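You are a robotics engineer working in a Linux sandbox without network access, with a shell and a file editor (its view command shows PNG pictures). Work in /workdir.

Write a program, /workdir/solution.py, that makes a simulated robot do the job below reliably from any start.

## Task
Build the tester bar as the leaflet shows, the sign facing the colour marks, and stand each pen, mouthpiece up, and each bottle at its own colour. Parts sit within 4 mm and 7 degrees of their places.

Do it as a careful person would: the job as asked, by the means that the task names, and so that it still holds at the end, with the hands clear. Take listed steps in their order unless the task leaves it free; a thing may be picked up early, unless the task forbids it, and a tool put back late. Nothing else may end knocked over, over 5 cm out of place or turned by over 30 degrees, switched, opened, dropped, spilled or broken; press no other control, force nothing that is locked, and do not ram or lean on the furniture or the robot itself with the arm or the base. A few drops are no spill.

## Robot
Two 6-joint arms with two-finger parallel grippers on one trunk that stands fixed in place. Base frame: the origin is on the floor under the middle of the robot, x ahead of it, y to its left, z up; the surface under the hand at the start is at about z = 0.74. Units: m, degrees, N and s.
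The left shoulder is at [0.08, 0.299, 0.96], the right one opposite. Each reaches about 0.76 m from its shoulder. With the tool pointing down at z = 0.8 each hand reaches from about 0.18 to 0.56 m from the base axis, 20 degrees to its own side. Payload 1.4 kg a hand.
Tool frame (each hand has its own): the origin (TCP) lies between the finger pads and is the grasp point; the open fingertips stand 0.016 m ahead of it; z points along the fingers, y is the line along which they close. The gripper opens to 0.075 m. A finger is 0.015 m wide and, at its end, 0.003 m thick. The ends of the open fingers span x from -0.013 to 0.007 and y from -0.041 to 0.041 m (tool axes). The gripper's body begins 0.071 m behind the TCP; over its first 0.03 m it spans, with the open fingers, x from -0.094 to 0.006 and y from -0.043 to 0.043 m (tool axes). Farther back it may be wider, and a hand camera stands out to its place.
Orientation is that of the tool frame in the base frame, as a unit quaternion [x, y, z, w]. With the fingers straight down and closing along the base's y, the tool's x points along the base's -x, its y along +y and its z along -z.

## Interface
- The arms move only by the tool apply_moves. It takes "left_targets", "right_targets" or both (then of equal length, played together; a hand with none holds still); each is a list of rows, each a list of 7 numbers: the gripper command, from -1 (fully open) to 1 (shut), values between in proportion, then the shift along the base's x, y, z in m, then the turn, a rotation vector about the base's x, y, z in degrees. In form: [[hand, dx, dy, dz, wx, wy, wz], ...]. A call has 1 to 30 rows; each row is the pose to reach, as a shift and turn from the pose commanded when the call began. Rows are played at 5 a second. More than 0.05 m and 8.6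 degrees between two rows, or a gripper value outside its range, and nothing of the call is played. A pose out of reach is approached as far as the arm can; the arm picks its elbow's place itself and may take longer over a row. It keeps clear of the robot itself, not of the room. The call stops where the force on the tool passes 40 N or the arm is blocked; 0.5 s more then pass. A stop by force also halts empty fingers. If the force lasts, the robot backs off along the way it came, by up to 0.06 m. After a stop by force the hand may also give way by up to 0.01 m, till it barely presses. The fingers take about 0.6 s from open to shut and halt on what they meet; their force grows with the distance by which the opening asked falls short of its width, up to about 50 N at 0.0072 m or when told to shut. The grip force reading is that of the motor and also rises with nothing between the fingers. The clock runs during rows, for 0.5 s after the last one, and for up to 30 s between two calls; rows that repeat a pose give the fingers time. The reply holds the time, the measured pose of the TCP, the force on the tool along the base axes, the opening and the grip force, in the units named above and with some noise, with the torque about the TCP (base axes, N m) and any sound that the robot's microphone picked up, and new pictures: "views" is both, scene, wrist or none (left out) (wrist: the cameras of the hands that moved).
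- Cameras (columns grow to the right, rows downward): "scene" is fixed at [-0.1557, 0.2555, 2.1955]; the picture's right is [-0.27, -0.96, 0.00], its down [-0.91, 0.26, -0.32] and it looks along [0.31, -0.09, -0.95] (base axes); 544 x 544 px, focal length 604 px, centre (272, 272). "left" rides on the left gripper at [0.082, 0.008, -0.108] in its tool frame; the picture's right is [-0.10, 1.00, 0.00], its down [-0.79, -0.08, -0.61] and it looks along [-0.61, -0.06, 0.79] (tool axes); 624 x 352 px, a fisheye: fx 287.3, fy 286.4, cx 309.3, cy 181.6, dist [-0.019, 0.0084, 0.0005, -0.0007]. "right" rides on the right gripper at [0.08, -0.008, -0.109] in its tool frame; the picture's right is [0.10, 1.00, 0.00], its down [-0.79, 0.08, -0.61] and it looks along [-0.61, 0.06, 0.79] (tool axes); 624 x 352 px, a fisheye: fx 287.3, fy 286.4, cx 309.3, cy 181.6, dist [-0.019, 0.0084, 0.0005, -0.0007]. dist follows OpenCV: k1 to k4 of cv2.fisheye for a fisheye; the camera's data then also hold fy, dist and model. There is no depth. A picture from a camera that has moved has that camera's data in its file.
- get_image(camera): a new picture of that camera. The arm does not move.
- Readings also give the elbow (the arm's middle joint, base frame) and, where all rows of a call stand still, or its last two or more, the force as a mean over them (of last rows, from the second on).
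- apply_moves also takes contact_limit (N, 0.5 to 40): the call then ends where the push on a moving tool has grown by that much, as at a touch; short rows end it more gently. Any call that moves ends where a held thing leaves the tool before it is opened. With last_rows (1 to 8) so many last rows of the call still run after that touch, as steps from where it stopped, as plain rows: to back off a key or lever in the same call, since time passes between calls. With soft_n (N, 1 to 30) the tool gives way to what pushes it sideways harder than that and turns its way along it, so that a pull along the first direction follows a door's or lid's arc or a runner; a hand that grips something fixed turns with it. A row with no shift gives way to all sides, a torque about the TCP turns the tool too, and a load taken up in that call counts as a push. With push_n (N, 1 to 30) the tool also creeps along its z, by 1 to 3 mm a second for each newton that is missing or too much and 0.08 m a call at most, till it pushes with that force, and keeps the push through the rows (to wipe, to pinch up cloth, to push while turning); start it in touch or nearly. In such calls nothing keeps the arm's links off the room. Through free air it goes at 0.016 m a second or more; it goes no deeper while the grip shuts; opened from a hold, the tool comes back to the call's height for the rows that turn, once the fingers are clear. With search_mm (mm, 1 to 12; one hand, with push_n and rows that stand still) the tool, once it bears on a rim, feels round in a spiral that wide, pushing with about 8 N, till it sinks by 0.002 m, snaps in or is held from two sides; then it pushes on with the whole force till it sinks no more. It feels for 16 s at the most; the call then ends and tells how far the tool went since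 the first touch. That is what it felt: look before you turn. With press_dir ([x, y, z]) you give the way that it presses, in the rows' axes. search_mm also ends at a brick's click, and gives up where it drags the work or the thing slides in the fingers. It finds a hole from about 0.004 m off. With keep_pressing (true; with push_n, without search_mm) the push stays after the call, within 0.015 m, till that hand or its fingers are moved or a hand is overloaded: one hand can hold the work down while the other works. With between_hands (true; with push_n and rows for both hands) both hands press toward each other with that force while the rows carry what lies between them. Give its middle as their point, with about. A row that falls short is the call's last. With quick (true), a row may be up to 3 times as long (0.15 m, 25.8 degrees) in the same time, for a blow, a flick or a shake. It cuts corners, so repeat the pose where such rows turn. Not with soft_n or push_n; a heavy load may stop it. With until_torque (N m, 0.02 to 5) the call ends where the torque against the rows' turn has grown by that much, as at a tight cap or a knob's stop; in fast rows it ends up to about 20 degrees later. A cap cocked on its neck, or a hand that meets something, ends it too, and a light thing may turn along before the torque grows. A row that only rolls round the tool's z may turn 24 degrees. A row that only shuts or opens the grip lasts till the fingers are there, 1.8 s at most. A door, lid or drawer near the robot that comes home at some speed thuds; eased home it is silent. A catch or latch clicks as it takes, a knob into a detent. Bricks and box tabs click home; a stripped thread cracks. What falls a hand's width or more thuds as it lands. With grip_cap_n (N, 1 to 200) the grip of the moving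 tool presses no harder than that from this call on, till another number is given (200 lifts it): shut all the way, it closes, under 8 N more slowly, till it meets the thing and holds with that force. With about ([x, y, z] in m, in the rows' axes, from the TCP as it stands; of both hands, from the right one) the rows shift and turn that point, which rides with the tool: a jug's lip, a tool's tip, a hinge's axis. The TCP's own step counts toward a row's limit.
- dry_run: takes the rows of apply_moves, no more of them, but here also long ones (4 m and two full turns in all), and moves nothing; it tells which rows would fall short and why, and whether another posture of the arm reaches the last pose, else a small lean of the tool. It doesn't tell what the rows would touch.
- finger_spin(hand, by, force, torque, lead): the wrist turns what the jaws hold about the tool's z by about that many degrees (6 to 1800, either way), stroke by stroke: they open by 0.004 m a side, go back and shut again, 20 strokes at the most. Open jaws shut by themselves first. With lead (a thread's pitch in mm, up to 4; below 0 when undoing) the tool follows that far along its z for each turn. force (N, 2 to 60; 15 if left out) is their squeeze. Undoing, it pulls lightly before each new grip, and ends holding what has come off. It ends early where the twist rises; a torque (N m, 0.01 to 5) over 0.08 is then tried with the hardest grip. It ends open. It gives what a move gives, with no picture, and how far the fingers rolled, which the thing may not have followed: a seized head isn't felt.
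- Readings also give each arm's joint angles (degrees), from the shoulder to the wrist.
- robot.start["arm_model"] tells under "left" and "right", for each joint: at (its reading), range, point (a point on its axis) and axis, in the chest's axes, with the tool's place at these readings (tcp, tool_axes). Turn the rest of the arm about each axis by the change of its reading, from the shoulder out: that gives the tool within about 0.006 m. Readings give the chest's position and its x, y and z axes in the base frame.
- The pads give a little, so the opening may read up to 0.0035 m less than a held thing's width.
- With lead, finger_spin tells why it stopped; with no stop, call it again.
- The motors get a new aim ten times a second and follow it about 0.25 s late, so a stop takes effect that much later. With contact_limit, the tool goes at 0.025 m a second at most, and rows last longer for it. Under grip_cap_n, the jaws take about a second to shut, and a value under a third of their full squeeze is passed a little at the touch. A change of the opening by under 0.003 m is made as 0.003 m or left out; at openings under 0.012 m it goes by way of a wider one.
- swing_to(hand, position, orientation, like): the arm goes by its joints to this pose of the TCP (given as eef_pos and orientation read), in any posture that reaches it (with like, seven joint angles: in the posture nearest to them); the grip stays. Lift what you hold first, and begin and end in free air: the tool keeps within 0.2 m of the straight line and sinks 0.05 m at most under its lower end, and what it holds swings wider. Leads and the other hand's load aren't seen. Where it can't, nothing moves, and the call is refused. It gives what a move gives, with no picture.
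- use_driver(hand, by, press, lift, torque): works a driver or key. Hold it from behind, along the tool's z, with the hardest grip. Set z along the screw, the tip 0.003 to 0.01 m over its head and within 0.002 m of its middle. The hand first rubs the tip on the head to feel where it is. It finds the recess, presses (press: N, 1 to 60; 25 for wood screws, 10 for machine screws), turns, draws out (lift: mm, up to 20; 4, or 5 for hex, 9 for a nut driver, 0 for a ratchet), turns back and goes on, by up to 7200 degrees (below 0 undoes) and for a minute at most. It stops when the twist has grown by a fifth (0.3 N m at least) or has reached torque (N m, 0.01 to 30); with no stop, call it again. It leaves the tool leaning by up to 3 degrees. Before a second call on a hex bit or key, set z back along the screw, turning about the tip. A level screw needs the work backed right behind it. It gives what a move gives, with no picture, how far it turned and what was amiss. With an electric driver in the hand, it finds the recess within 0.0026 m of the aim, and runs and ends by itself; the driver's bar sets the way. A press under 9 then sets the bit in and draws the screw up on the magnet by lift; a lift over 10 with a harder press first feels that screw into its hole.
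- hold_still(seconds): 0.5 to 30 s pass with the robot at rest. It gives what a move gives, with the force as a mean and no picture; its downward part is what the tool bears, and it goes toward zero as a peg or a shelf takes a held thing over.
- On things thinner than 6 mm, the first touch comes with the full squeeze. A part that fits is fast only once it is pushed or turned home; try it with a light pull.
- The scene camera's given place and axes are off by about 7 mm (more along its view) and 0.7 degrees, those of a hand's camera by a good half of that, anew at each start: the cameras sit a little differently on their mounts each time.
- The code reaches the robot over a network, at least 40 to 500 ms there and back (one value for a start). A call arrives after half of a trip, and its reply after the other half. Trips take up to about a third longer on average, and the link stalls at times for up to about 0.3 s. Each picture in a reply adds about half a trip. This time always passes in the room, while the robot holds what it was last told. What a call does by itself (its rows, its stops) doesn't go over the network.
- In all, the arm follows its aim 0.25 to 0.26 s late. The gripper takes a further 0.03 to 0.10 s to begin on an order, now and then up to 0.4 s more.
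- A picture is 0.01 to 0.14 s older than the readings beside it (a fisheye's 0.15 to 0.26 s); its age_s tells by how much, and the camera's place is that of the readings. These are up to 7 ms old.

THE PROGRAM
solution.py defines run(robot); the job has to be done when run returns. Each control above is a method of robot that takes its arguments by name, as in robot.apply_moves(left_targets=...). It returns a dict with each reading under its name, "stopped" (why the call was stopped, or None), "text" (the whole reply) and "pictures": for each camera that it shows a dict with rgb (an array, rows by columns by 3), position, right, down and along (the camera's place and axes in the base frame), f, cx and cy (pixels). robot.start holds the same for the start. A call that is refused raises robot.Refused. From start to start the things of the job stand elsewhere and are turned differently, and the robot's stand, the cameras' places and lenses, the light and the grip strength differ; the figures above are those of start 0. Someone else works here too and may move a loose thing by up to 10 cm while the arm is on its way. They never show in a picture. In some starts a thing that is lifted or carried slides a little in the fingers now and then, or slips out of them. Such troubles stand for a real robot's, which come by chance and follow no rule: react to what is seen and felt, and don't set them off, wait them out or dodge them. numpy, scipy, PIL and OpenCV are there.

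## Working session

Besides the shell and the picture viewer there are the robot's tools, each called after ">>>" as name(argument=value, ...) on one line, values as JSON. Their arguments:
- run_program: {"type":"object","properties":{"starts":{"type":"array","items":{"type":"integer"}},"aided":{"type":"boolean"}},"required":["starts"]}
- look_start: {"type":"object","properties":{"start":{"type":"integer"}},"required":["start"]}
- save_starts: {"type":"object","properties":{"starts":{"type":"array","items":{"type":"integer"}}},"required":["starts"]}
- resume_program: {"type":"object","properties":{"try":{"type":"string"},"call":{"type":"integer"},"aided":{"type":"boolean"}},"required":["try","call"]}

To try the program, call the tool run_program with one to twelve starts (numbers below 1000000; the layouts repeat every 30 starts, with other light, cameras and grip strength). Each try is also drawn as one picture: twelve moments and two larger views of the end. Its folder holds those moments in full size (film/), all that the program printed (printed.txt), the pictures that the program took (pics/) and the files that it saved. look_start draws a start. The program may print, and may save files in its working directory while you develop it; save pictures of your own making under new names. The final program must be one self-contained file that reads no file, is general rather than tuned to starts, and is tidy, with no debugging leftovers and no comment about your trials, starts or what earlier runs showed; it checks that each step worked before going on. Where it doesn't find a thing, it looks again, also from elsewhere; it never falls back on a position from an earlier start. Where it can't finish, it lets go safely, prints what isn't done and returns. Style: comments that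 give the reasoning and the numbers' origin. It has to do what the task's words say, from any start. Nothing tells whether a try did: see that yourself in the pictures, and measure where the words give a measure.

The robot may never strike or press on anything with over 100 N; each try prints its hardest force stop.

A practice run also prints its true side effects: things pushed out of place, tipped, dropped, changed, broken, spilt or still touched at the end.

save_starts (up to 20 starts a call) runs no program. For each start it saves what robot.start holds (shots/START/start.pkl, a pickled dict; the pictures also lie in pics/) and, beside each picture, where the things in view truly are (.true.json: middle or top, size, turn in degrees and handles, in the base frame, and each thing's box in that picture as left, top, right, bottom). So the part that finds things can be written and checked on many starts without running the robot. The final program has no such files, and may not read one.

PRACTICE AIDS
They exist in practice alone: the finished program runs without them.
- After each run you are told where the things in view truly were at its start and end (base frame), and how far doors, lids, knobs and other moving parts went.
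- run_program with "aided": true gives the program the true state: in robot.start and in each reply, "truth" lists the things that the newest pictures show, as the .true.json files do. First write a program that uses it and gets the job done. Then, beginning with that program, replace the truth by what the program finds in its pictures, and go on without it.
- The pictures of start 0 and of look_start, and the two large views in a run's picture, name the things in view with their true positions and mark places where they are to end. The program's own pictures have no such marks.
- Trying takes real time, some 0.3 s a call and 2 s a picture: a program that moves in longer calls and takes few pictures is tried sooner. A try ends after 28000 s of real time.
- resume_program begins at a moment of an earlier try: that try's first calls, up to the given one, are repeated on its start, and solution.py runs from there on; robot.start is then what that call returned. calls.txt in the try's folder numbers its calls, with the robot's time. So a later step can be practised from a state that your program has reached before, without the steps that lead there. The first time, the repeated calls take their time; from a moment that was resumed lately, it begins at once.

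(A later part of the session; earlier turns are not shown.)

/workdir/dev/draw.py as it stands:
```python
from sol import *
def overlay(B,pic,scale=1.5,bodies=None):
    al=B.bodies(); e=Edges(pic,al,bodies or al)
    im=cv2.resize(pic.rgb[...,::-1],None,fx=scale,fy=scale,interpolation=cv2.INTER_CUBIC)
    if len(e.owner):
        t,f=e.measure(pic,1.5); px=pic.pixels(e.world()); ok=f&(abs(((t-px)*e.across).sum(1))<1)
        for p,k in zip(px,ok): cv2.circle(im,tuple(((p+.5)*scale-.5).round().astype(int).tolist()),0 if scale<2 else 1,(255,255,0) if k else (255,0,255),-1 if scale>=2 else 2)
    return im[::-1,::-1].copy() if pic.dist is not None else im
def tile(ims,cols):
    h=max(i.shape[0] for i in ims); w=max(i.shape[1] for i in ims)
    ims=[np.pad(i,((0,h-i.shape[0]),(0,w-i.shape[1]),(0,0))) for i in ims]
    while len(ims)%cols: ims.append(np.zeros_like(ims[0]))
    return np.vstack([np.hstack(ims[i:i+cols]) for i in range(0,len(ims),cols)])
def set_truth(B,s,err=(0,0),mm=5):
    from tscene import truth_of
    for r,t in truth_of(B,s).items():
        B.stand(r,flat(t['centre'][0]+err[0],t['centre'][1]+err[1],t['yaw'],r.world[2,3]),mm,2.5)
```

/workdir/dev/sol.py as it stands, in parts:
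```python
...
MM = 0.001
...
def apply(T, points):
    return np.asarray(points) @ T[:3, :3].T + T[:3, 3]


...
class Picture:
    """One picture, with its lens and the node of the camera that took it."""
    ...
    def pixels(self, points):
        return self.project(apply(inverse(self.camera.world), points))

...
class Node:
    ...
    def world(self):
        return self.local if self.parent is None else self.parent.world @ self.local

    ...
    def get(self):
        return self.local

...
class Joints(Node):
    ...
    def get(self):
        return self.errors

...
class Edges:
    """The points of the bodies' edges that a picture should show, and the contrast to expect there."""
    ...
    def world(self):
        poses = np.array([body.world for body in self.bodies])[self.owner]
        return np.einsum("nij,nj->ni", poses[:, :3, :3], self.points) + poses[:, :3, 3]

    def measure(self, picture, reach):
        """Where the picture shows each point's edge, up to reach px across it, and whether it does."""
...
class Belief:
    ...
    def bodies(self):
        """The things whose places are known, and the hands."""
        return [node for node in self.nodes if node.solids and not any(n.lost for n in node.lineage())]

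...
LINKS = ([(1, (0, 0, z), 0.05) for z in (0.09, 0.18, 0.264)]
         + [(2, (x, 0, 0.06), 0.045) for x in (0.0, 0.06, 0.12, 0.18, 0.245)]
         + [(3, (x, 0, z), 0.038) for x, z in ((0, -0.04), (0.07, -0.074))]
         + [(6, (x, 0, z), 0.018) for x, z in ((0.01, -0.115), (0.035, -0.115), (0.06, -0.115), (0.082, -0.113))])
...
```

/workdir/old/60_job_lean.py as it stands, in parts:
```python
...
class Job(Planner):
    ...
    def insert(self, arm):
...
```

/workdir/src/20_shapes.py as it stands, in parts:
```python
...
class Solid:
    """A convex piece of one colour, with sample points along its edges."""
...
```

View /tmp/a.png

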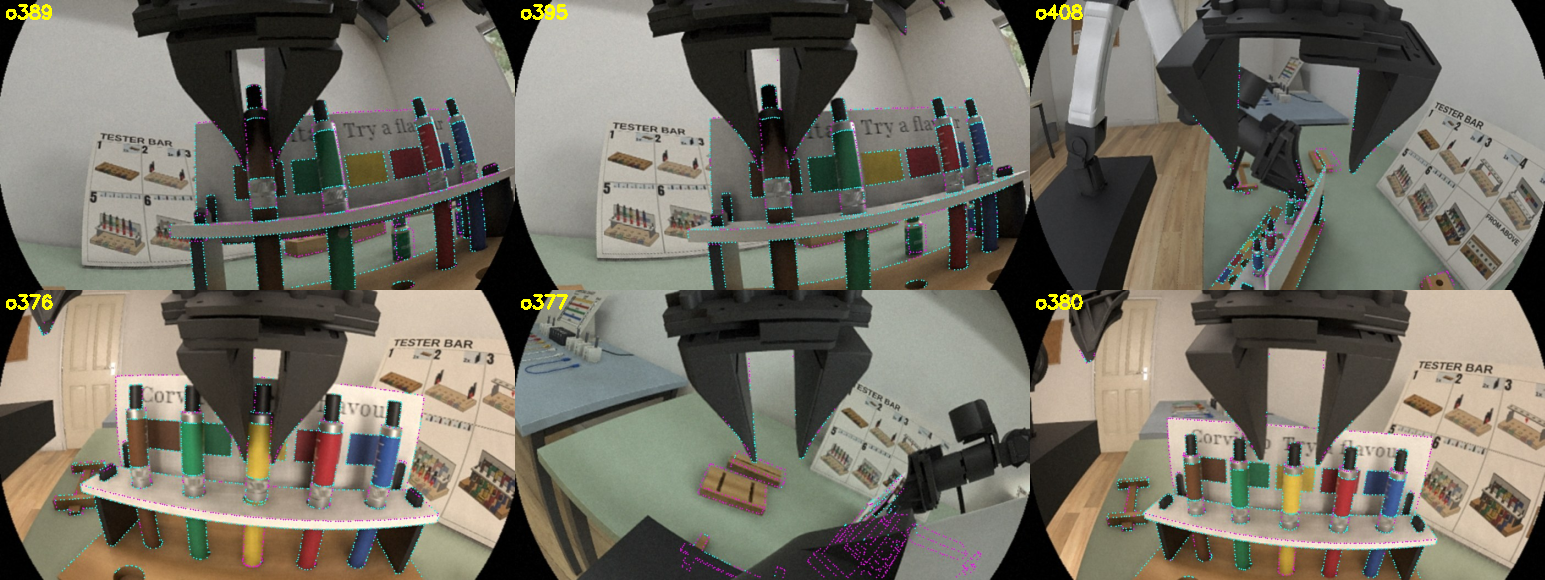

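```bash
cd /workdir && cat >> dev/draw.py <<'E'
def load(f):
    import json
    from PIL import Image
    d=json.load(open(f[:-4]+'.json')); d=d.get('camera',d) if isinstance(d.get('camera'),dict) else d
    d['rgb']=np.array(Image.open(f).convert('RGB')); return d
def picfile(run,n):
    """file of the picture taken in call n"""
    import glob
    k=sum('get_image' in l for l in open(run+'/calls.txt').readlines()[:n])
    return sorted(f for f in glob.glob(run+'/pics/*.png') if '/000_' not in f)[k-1]
def wire(pic,bodies,scale,im=None,col=(0,255,255)):
    if im is None: im=cv2.resize((255*(pic.rgb[...,::-1]/255)**.55).astype('u1'),None,fx=scale,fy=scale,interpolation=cv2.INTER_CUBIC)
    for b in bodies:
        for s in b.solids:
            S=Solid(s.corners/MM,None)
            for p in pic.pixels(apply(b.world,S.samples[::2,0])): cv2.circle(im,tuple(((p+.5)*scale-.5).round().astype(int).tolist()),1,col,-1)
    return im
E
cat > /tmp/t.py <<'E'
import sys; sys.path.insert(0,'/workdir/dev')
from devrun import *
from draw import *
ims=[]
for run,n in (('runs/016_start3',507),('runs/016_start4',534)):
    J=pickle.load(open(f'{run}/ck_{n}.pkl','rb')); f=picfile(run,n); print(f)
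    pic=Picture(load(f),J.arms[0].camera); a=J.arms[1]
    im=wire(pic,[a.palm,*a.fingers.values()],5)
    for k,m,r in LINKS[-4:]: cv2.circle(im,tuple((pic.pixels(apply(a.tool,m))*5).astype(int).tolist()),5,(0,0,255),-1)
    c=(pic.pixels(apply(a.tool,(-.02,0,-.08)))*5).astype(int); im=np.pad(im,((400,400),(400,400),(0,0)))
    ims.append(im[c[1]+30:c[1]+770,c[0]+30:c[0]+770][::-1,::-1])
cv2.imwrite('/tmp/a.png',np.hstack(ims))
E
OMP_NUM_THREADS=1 python3 /tmp/t.py
```

```text
runs/016_start3/pics/553_left.png
runs/016_start4/pics/583_left.png
```

View /tmp/a.png

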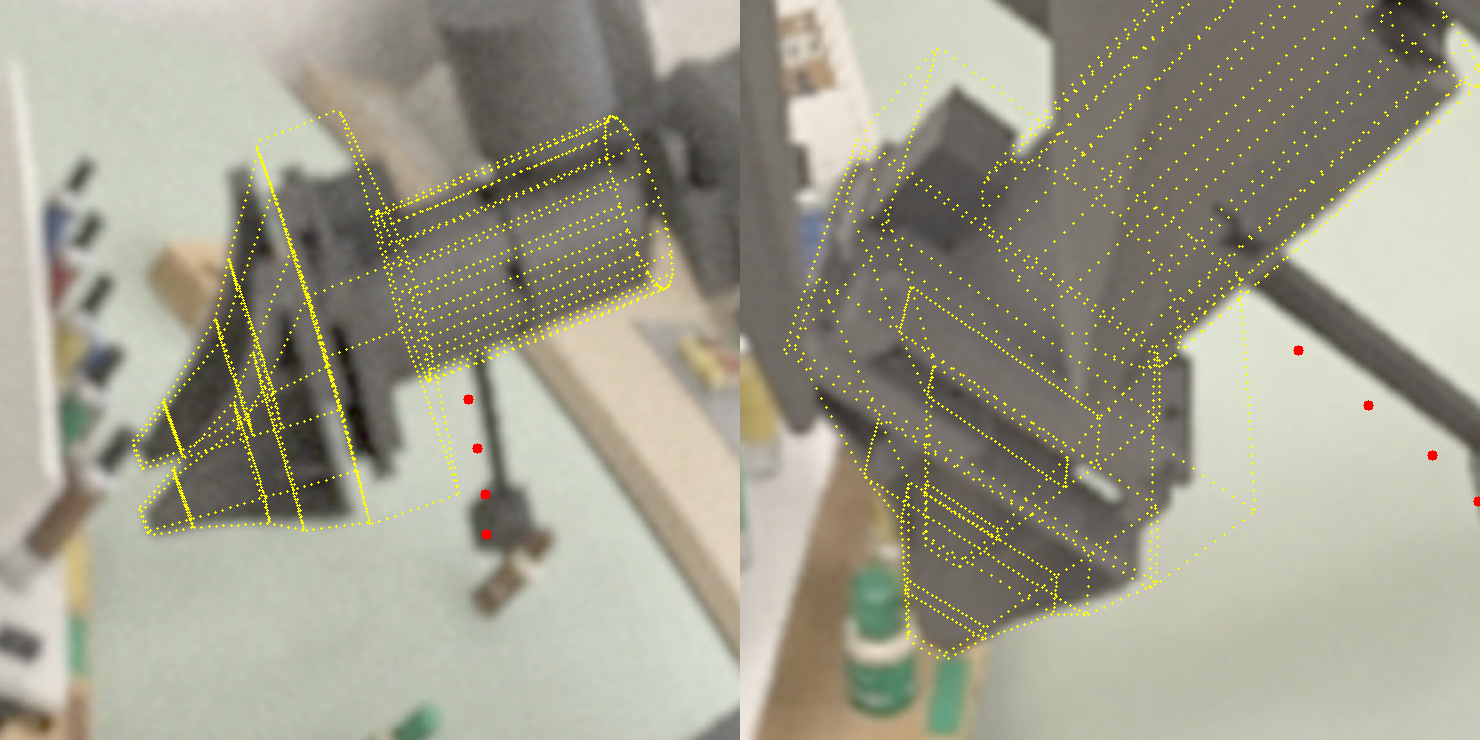

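```bash
cd /workdir && cat > /tmp/t.py <<'E'
import sys; sys.path.insert(0,'/workdir/dev')
from devrun import *
from draw import *
ims=[]
for run,n,k,side in (('runs/016_start4',534,3,1),('runs/016_start4',534,3,0),('runs/016_start11',525,3,1),('runs/016_start10',602,3,1)):
    J=pickle.load(open(f'{run}/ck_{n}.pkl','rb')); f=picfile(run,n-side); print(f)
    pic=Picture(load(f),J.arms[side].camera); b=J.bench.bottles[k]; S=6 if side else 10
    raw=cv2.resize((255*(pic.rgb[...,::-1]/255)**.7).astype('u1'),None,fx=S,fy=S,interpolation=cv2.INTER_CUBIC)
    im=raw.copy(); e=Edges(pic,J.bench.bodies(),[b]); t,fd=e.measure(pic,2); px=pic.pixels(e.world())
    for p,q,k_ in zip(px,t,fd):
        cv2.circle(im,tuple(((p+.5)*S-.5).round().astype(int).tolist()),2,(0,255,255) if k_ else (255,0,255),-1)
    c=(pic.pixels(apply(b.world,b.centre))*S).astype(int)
    for x in (raw,im): ims.append(np.pad(x,((400,400),(400,400),(0,0)))[c[1]+50:c[1]+750,c[0]+230:c[0]+570][::-1,::-1])
cv2.imwrite('/tmp/a.png',tile(ims,4))
E
OMP_NUM_THREADS=1 python3 /tmp/t.py
```

```text
runs/016_start4/pics/582_right.png
runs/016_start4/pics/583_left.png
runs/016_start11/pics/574_right.png
runs/016_start10/pics/656_left.png
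```

View /tmp/a.png

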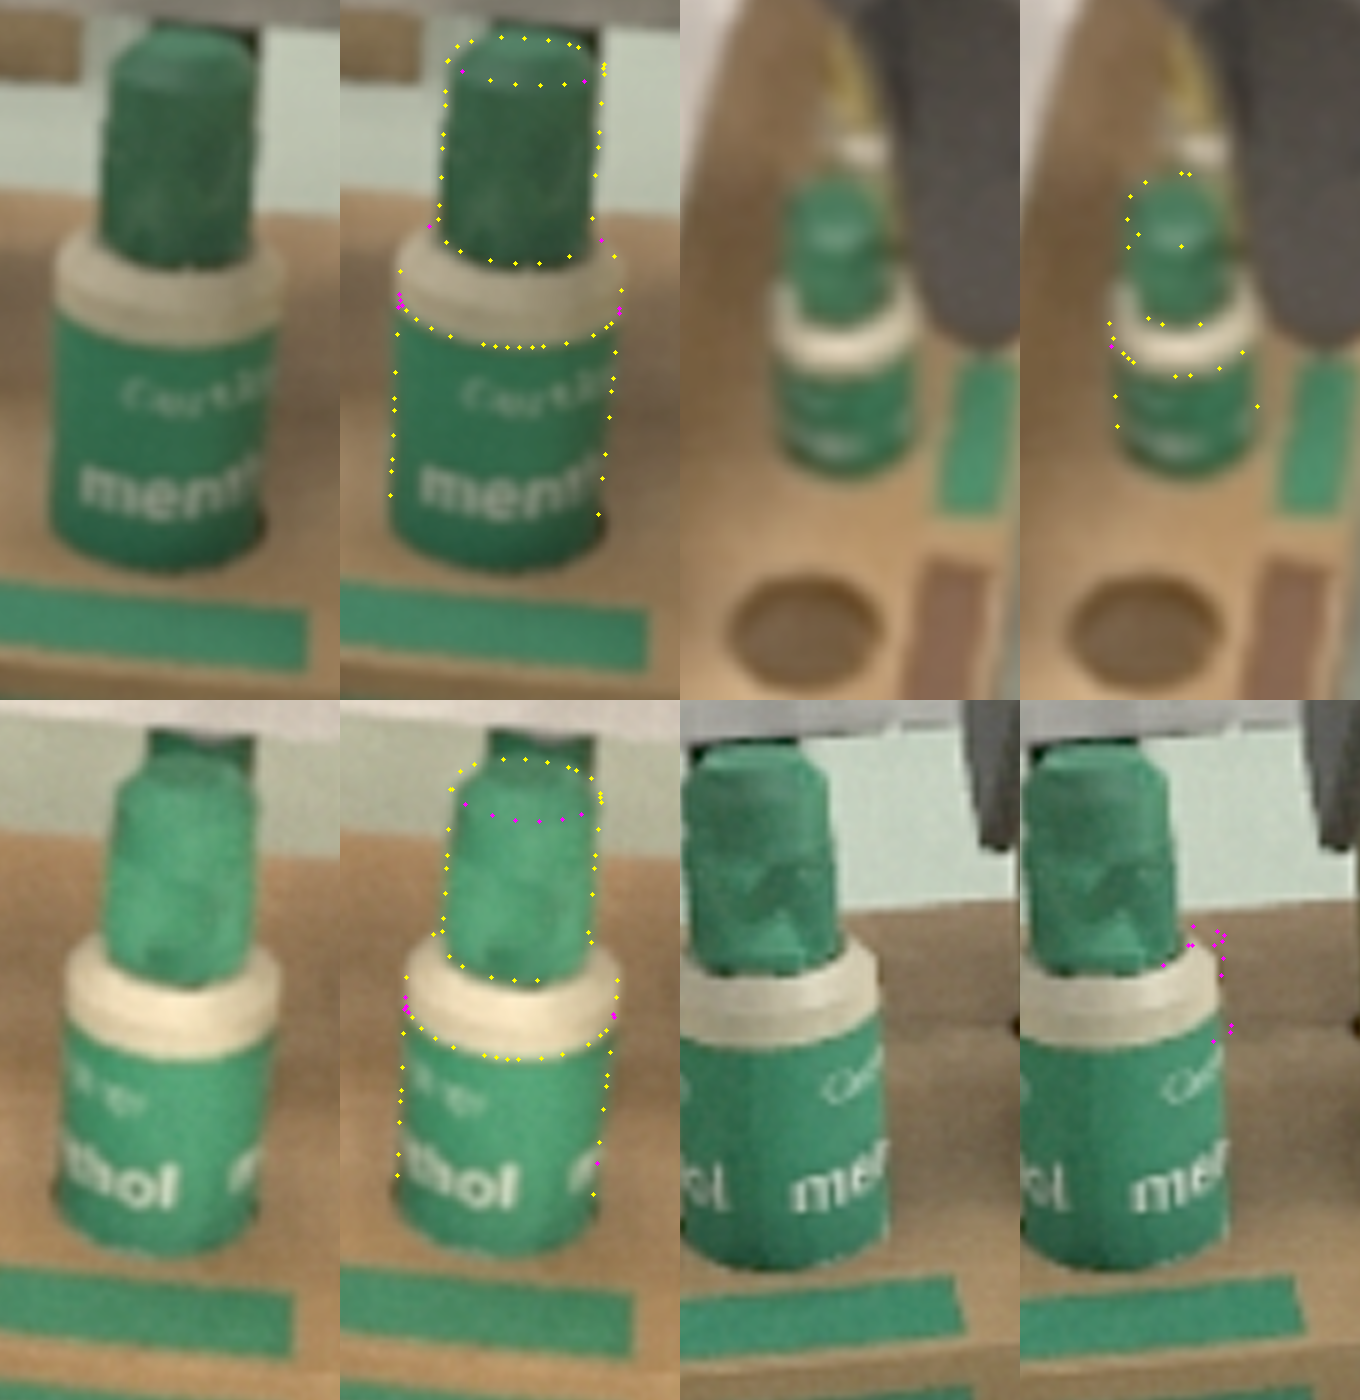

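```bash
cd /workdir; ls; wc -l src/*.py dev/*.py
```

```text
build.py
cal1.pkl
cal1x.pkl
dev
kin0.py
lay.py
lg.py
mont.py
old
pics
runs
sheet.py
shots
show.sh
solution.py
src
start0
v
   188 src/10_geom.py
   176 src/20_shapes.py
   489 src/30_vision.py
    82 src/35_bench.py
   147 src/40_arm.py
   185 src/45_rig.py
   240 src/50_plan.py
   388 src/60_job.py
    28 dev/calib1.py
    71 dev/core0.py
    67 dev/devrun.py
    57 dev/dims.py
    34 dev/draw.py
    32 dev/e1.py
    11 dev/e2.py
    67 dev/fit0.py
    51 dev/geofit.py
  1895 dev/sol.py
    11 dev/t19.py
    20 dev/tbrown.py
    22 dev/tfeas.py
    16 dev/tfeas2.py
    13 dev/tleaf.py
    24 dev/toff.py
    31 dev/tplan.py
    12 dev/troute.py
     7 dev/truth.py
    20 dev/tscene.py
  4384 total
```

```bash
cd /workdir; cat src/00* 2>/dev/null; cat src/10_geom.py src/20_shapes.py
```

```text
import collections
import contextlib
import functools
import itertools

import cv2
import numpy as np
from scipy.optimize import linear_sum_assignment
from scipy.sparse import coo_matrix
from scipy.sparse.csgraph import dijkstra
from scipy.spatial import ConvexHull
from scipy.spatial.distance import cdist
from scipy.spatial.transform import Rotation

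DEBUG = print
MM = 0.001
DEG = np.pi / 180
TABLE_Z = 0.74  # given with the robot's data; refined from the pictures
SIDES = {"left": 1, "right": -1}


class Trouble(Exception):
    """A step did not work and cannot be retried from where it stands."""


# ---------------------------------------------------------------- poses (4 x 4 matrices)

def pose(rotation=np.eye(3), position=(0, 0, 0)):
    T = np.eye(4)
    T[:3, :3], T[:3, 3] = rotation, position
    return T


def shift(x=0.0, y=0.0, z=0.0):
    return pose(position=(x, y, z))


def turn(axis, degrees):
    i, j = {"x": (1, 2), "y": (2, 0), "z": (0, 1)}[axis]
    T = np.eye(4)
    T[i, i] = T[j, j] = np.cos(degrees * DEG)
    T[j, i] = np.sin(degrees * DEG)
    T[i, j] = -T[j, i]
    return T


def flat(x, y, yaw, z=0.0):
    return shift(x, y, z) @ turn("z", yaw)


def inverse(T):
    return pose(T[:3, :3].T, -T[:3, :3].T @ T[:3, 3])


def apply(T, points):
    return np.asarray(points) @ T[:3, :3].T + T[:3, 3]


def nudge(step):
    """Pose from a shift (m) and a rotation vector (rad)."""
    return pose(cv2.Rodrigues(np.array(step[3:], float))[0], step[:3])


def rotation_vector(T):
    return Rotation.from_matrix(T[:3, :3]).as_rotvec()


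def blend(A, B, part):
    """The pose that part of the way along the straight line from A to B."""
    rotation = nudge(np.r_[0, 0, 0, rotation_vector(B @ inverse(A)) * part]) @ A
    return pose(rotation[:3, :3], A[:3, 3] + (B[:3, 3] - A[:3, 3]) * part)


def apart(A, B):
    """Distance (m) and angle (degrees) between two poses."""
    cosine = (np.sum(A[:3, :3] * B[:3, :3]) - 1) / 2
    return np.linalg.norm(A[:3, 3] - B[:3, 3]), np.arccos(np.clip(cosine, -1, 1)) / DEG


def yaw_of(T):
    return np.arctan2(T[1, 0], T[0, 0]) / DEG


def tilt_of(T):
    return np.arccos(np.clip(T[2, 2], -1, 1)) / DEG


def wrap(degrees):
    return (degrees + 180) % 360 - 180


def unit(vectors):
    return vectors / (np.linalg.norm(vectors, axis=-1, keepdims=True) + 1e-12)


DOWN = pose(np.diag([-1.0, 1.0, -1.0]))  # fingers straight down, closing along y


def hand(position, yaw=0.0, pitch=0.0, roll=0.0):
    """Tool pose whose fingers lean from straight down by pitch, toward the heading yaw."""
    return shift(*position) @ turn("z", yaw) @ turn("y", -pitch) @ turn("x", roll) @ DOWN


# ---------------------------------------------------------------- the arm's kinematics

# Link lengths and joint ranges are those of robot.start["arm_model"], turned into the posture
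# with the upper arm upright, the forearm level and the tool down. The third of the seven
# joint readings belongs to no joint and is left out.
SHOULDER = np.array([0.06, 0.3, 0.96])
SHOULDER_OFFSET, UPPER_ARM, FOREARM, WRIST_LINK = 0.02, 0.264, (0.245, 0.06), 0.0741
WRIST_IN_TOOL = np.array([-0.044, 0.0, -0.1663])
# The elbow is straight at 14 degrees; near there a millimetre takes degrees, so 26 counts as its limit.
JOINT_MIN = np.array([-148.0, -88, 26, -88, 2, -118])
JOINT_MAX = np.array([173.0, 118, 175, 88, 178, 118])


def shoulder(side):
    return SHOULDER * [1, SIDES[side], 1]


def heading(side, point):
    """Direction (degrees) in which the arm's first axis sees a point."""
    away = np.asarray(point)[:2] - shoulder(side)[:2]
    return np.arctan2(away[1], away[0]) / DEG


def link_frames(side, q):
    """Frames of the six joints and of the tool."""
    s = SIDES[side]
    steps = [shift(*shoulder(side)) @ turn("z", -s * q[0]),
             shift(SHOULDER_OFFSET) @ turn("y", q[1]),
             shift(z=UPPER_ARM) @ turn("y", q[2] - 90),
             shift(FOREARM[0], 0, FOREARM[1]) @ turn("y", q[3] - 90),
             shift(z=-WRIST_LINK) @ turn("x", s * (q[4] - 90)),
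             turn("z", s * q[5]),
             DOWN @ shift(*-WRIST_IN_TOOL)]
    return list(itertools.accumulate(steps, np.matmul))


def forward(side, q):
    return link_frames(side, q)[-1]


def joint_twists(side, q):
    """Per radian of each joint (columns): the velocity at the origin and the spin."""
    s, frames = SIDES[side], link_frames(side, q)
    axes = np.array([sign * F[:3, k] for F, (sign, k) in
                     zip(frames, [(-s, 2), (1, 1), (1, 1), (1, 1), (s, 0), (s, 2)])])
    origins = np.array([F[:3, 3] for F in frames[:6]])
    return np.hstack([np.cross(origins, axes), axes]).T


def solve_joints(side, T):
    """Joint angles (elbow up) for a tool pose or an array of them; out of reach, those of the stretched arm."""
    s, R = SIDES[side], T[..., :3, :3]
    x, y, z = np.moveaxis(R @ WRIST_IN_TOOL + T[..., :3, 3] - shoulder(side), -1, 0)
    azimuth = np.arctan2(y, x)
    (xx, xy, xz), (yx, yy, yz), (_, _, zz) = np.moveaxis(R @ DOWN[:3, :3], (-2, -1), (0, 1))
    cos, sin = np.cos(azimuth), np.sin(azimuth)
    pitch = np.arctan2(cos * xz + sin * yz, zz)
    out, up = np.hypot(x, y) - SHOULDER_OFFSET + WRIST_LINK * np.sin(pitch), z + WRIST_LINK * np.cos(pitch)
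    forearm = np.hypot(*FOREARM)
    bend = np.arccos(np.clip((out ** 2 + up ** 2 - UPPER_ARM ** 2 - forearm ** 2) / (2 * UPPER_ARM * forearm), -1, 1))
    lean = np.arctan2(out, up) - np.arctan2(forearm * np.sin(bend), UPPER_ARM + forearm * np.cos(bend))
    elbow = bend + np.arctan2(FOREARM[1], FOREARM[0])
    return np.stack([-s * azimuth, lean, elbow, np.pi + pitch - lean - elbow,
                     np.pi / 2 - s * np.arcsin(np.clip(cos * yz - sin * xz, -1, 1)),
                     s * np.arctan2(cos * yx - sin * xx, cos * yy - sin * xy)], -1) / DEG


def joint_room(q):
    """Degrees to the nearest joint limit."""
    return np.minimum(q - JOINT_MIN, JOINT_MAX - q).min(-1)


def strain(q):
    """Cost of a posture: it grows near the joints' limits, and a little as the wrist turns aside."""
    room = joint_room(q)
    cost = (np.maximum(16 - room, 0) / 10) ** 2 + ((q[..., 4] - 90) / 60) ** 2 + (q[..., 5] / 200) ** 2
    return np.where(room > 2, cost, np.inf)


def tool_jacobian(side, q, point):
    """Velocity of a point on the tool and its spin, per radian of each joint."""
    twists = joint_twists(side, q)
    return np.vstack([twists[:3] + np.cross(twists[3:].T, point).T, twists[3:]])



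# ---------------------------------------------------------------- the things, as convex solids

# Sizes are in mm, measured from the hand cameras' pictures. Colours are typical RGB values;
# only their ratios are used, so the light and the camera's cast do not matter.
TABLE = (170, 182, 155)
WOOD, BLOCK, HOLE, SLOT = (205, 155, 100), (165, 118, 72), (115, 80, 48), (60, 42, 26)
DARK, WHITE, SILVER, IVORY = (52, 52, 54), (228, 224, 216), (180, 178, 168), (205, 195, 170)
COLOURS = {"brown": (112, 72, 50), "green": (50, 145, 95), "yellow": (222, 190, 75),
           "red": (170, 52, 58), "blue": (58, 88, 160)}  # in the leaflet's order
UNREAD = (115, 105, 90)  # stands for a colour that has not been read yet

BASE_HEIGHT = 21.5
PITCH = 40.0  # from hole to hole
PEN_ROW, BOTTLE_ROW = 9.8, -32.4
SLOT_X, SLOT_Y = 112.0, 21.9
PANEL_BODY, TAB_TOP, PANEL_TOP = 62.0, 74.5, 88.0
TAB_Y, FORK_Y = -12.0, 22.0
PEN_RADIUS, PEN_LENGTH = 7.0, 128.0
BOTTLE_RADIUS, BOTTLE_HEIGHT = 11.0, 62.0
SIGN_HEIGHT, NOTCH = 88.0, 8.0


class Solid:
    """A convex piece of one colour, with sample points along its edges."""

    def __init__(self, corners, colour, print_only=False, role=None, edges=True, glossy=False):
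        corners = np.array(corners, float) * MM
        self.colour, self.print_only, self.role, self.glossy = colour, print_only, role, glossy
        hull = ConvexHull(corners)
        _, first, face = np.unique(hull.equations.round(5) + 0.0, axis=0, return_index=True, return_inverse=True)
        self.normals, self.offsets = hull.equations[first, :3], -hull.equations[first, 3]
        self.corners = corners[hull.vertices]
        self.centre = (corners.min(0) + corners.max(0)) / 2
        self.radius = np.linalg.norm(corners - self.centre, axis=1).max()
        samples = []  # point, step along the edge, the two faces' normals
        for i, k in itertools.product(range(len(face) if edges else 0), range(3)):
            j = hull.neighbors[i, k]
            if i < j and face[i] != face[j]:
                a, b = corners[np.delete(hull.simplices[i], k)]
                n = int(np.ceil(np.linalg.norm(b - a) / (1.5 * MM)))
                samples += [[a + (b - a) * (m + 0.5) / n, (b - a) / n, self.normals[face[i]], self.normals[face[j]]]
                            for m in range(n)]
        self.samples = np.reshape(samples, (-1, 4, 3))

    def distance(self, points):
        """Signed distance of points from the surface (a little too short off the corners)."""
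        return (points @ self.normals.T - self.offsets).max(-1)


def box(x, y, z, colour, **options):
    return Solid(list(itertools.product(x, y, z)), colour, **options)


def ring(radius, z, x=0.0, y=0.0):
    angles = np.arange(20) * 18 * DEG  # 20 corners, 0.6 % out, straddle the true circle
    return [(x + 1.006 * radius * np.cos(a), y + 1.006 * radius * np.sin(a), z) for a in angles]


def drum(radius, z, colour, x=0.0, y=0.0, **options):
    return Solid(ring(radius, z[0], x, y) + ring(radius, z[1], x, y), colour, **options)


def span(middle, half):
    return middle - half, middle + half


def printed(z):
    """Holes and prints are drawn as patches that stand a hair proud of their face."""
    return z - 1.5, z + 0.03


def base_shape():
    """Origin in the middle of the top; the colour marks lie toward -y."""
    solids = [box(span(0, 130), span(0, 60), (-BASE_HEIGHT, 0), WOOD)]
    for k, name in enumerate(COLOURS):
        x = (k - 2) * PITCH
        solids += [drum(7.4, printed(0), HOLE, x, PEN_ROW, print_only=True),
                   drum(11.3, printed(0), HOLE, x, BOTTLE_ROW, print_only=True),
                   box(span(x, 16), (-58.5, -47.7), printed(0), COLOURS[name], print_only=True, role=k)]
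    return solids + [box(span(x, 3.1), span(SLOT_Y, 30.3), printed(0), SLOT, print_only=True)
                     for x in (-SLOT_X, SLOT_X)]


def panel_shape():
    """Origin in the middle of the foot; the fork lies toward +y."""
    def tongue(middle, half, top):
        rings = [(PANEL_BODY - 2, 0), (top - 1.5, 0), (top, 0.8)]  # chamfered tip
        return Solid([(x, y, z) for z, cut in rings for x in span(0, 3 - cut) for y in span(middle, half - cut)],
                     DARK, glossy=True)
    return [box(span(0, 3), span(0, 30), (0, PANEL_BODY), DARK, glossy=True), tongue(TAB_Y, 8, TAB_TOP),
            tongue(FORK_Y - 5.25, 2.75, PANEL_TOP), tongue(FORK_Y + 5.25, 2.75, PANEL_TOP)]


def shelf_shape():
    """Origin in the middle of the underside."""
    gap = (95, 90, 75)
    return ([box(span(0, 124), span(0, 21), (0, 6), WHITE)]
            + [drum(7.5, printed(6), gap, k * PITCH, print_only=True) for k in range(-2, 3)]
            + [box(span(x, 3.4), span(0, 8.4), printed(6), gap, print_only=True) for x in (-SLOT_X, SLOT_X)])


def sign_shape():
    """Origin in the middle of the lower edge; the print faces -y."""
    face = (200, 197, 190)
    solids = [box(span(0, 124), span(0, 2), (NOTCH, SIGN_HEIGHT), face)]
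    solids += [box(x, span(0, 2), (0, NOTCH + 1), face) for x in ((-124, -115.5), (-108.5, 108.5), (115.5, 124))]
    return solids + [box(span((k - 2) * PITCH, 17), (-2.03, -0.5), (29.5, 53.5), colour, print_only=True)
                     for k, colour in enumerate(COLOURS.values())]


def pen_shape():
    """Origin in the middle of the foot."""
    bands = [(0, 3, SILVER), (3, 58.5, UNREAD), (58.5, 73.8, SILVER), (73.8, 106, UNREAD), (106, 112, SILVER)]
    return ([drum(PEN_RADIUS - 0.3, (low, high), colour, role=0 if colour is UNREAD else None) for low, high, colour in bands]
            + [drum(4.2, (112, PEN_LENGTH - 0.7), (35, 35, 35))])


def bottle_shape(colour):
    """Origin in the middle of the foot."""
    radius = BOTTLE_RADIUS - 0.2  # round things darken toward their outline and so look a little thinner
    return [drum(radius, (0.5, 3.5), IVORY), drum(radius, (3.5, 36), colour, role=0),
            Solid(ring(radius, 36) + ring(radius, 39.5) + ring(7.7, 43), IVORY),
            drum(7.3, (43, BOTTLE_HEIGHT - 1.5), colour, role=0)]


def block_shape(length, width, height):
    return [box(span(0, length / 2), span(0, width / 2), (0, height), BLOCK)]


def rest_shape():
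    return [box(span(x, 6), span(0, 30), (0, 14), BLOCK) for x in (-60, 60)] + [box(span(0, 80), span(0, 8), (0, 4), BLOCK)]


def leaflet_shape():
    """An A3 board that leans back by 31 degrees. Origin on the table, under its lower edge."""
    def patch(x, up, slope, colour, depth=(-0.1, 1)):
        corners = [(a, b, c + slope * (a - x[0])) for a in x for b in depth for c in up]
        return Solid(apply(shift(z=4) @ turn("x", -31), corners), colour, print_only=depth[0] < 0, edges=False)
    ink, pale, grey = (110, 108, 102), (180, 160, 130), (135, 127, 115)
    prints = [((-195, -26), (269, 289), 0, grey), ((-186, -112), (182, 207), -0.29, (135, 108, 72)),
              ((123, 191), (207, 228), -0.29, ink), ((-176, -120), (64, 93), -0.29, grey),
              ((-82, -12), (49, 84), -0.29, grey), ((14, 92), (47, 102), -0.29, (105, 95, 78)),
              ((106, 196), (40, 81), 0, (138, 124, 102))]  # the title and the darker drawings
    prints += [(span(x, 37), span(up, 12), -0.29, pale) for x, up in ((-49, 181), (51, 185), (151, 174), (-149, 49), (-49, 49))]
    prints += [(span(x, 6), span(up, 11), 0, ink) for x, up in  # the steps' numbers
               ((-192, 251), (-91, 251), (9, 251), (109, 251), (-192, 121), (-91, 121))]
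    return [patch(span(0, 210), (0, 297), 0, (215, 212, 200), (0, 4))] + [patch(*args) for args in prints]


# The finger's sections from its tip back: tool z, the span in tool x, the thickness.
FINGER = [(16, -6, 6.5, 2.7), (-1, -19, 7.5, 4.2), (-30, -40, 8, 13.5), (-42, -58, 9, 21), (-66, -92, 10, 26)]


def finger_shape(sign):
    """Origin on the gripping face; the finger's back lies toward sign * y."""
    def section(z, low, high, thick):
        return [(x, sign * y, z) for x in (low, high) for y in (0, thick)]
    return [Solid(section(*a) + section(*b), DARK, edges=b[0] >= -30) for a, b in zip(FINGER, FINGER[1:])]


def palm_shape():
    """The gripper's body and the two motors behind it, in the tool's frame."""
    return [box((-94, 8), span(0, 46), (-100, -66), DARK, edges=False), drum(30, (-195, -100), DARK, -44, edges=False)]


def skin(solids, spacing):
    """Points on the surfaces of solids, some mm apart, for telling clearances."""
    points = []
    for solid in solids:
        for a, b, c in () if solid.print_only else solid.corners[ConvexHull(solid.corners).simplices]:
            n = int(max(np.linalg.norm([b - a, c - a, c - b], axis=1)) / (0.7 * spacing * MM)) + 1
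            points += [a + (b - a) * i / n + (c - a) * j / n for i in range(n + 1) for j in range(n + 1 - i)]
    points = np.vstack([solid.corners for solid in solids] + [points])
    return points[np.unique(np.round(points / (spacing * MM)), axis=0, return_index=True)[1]]
```

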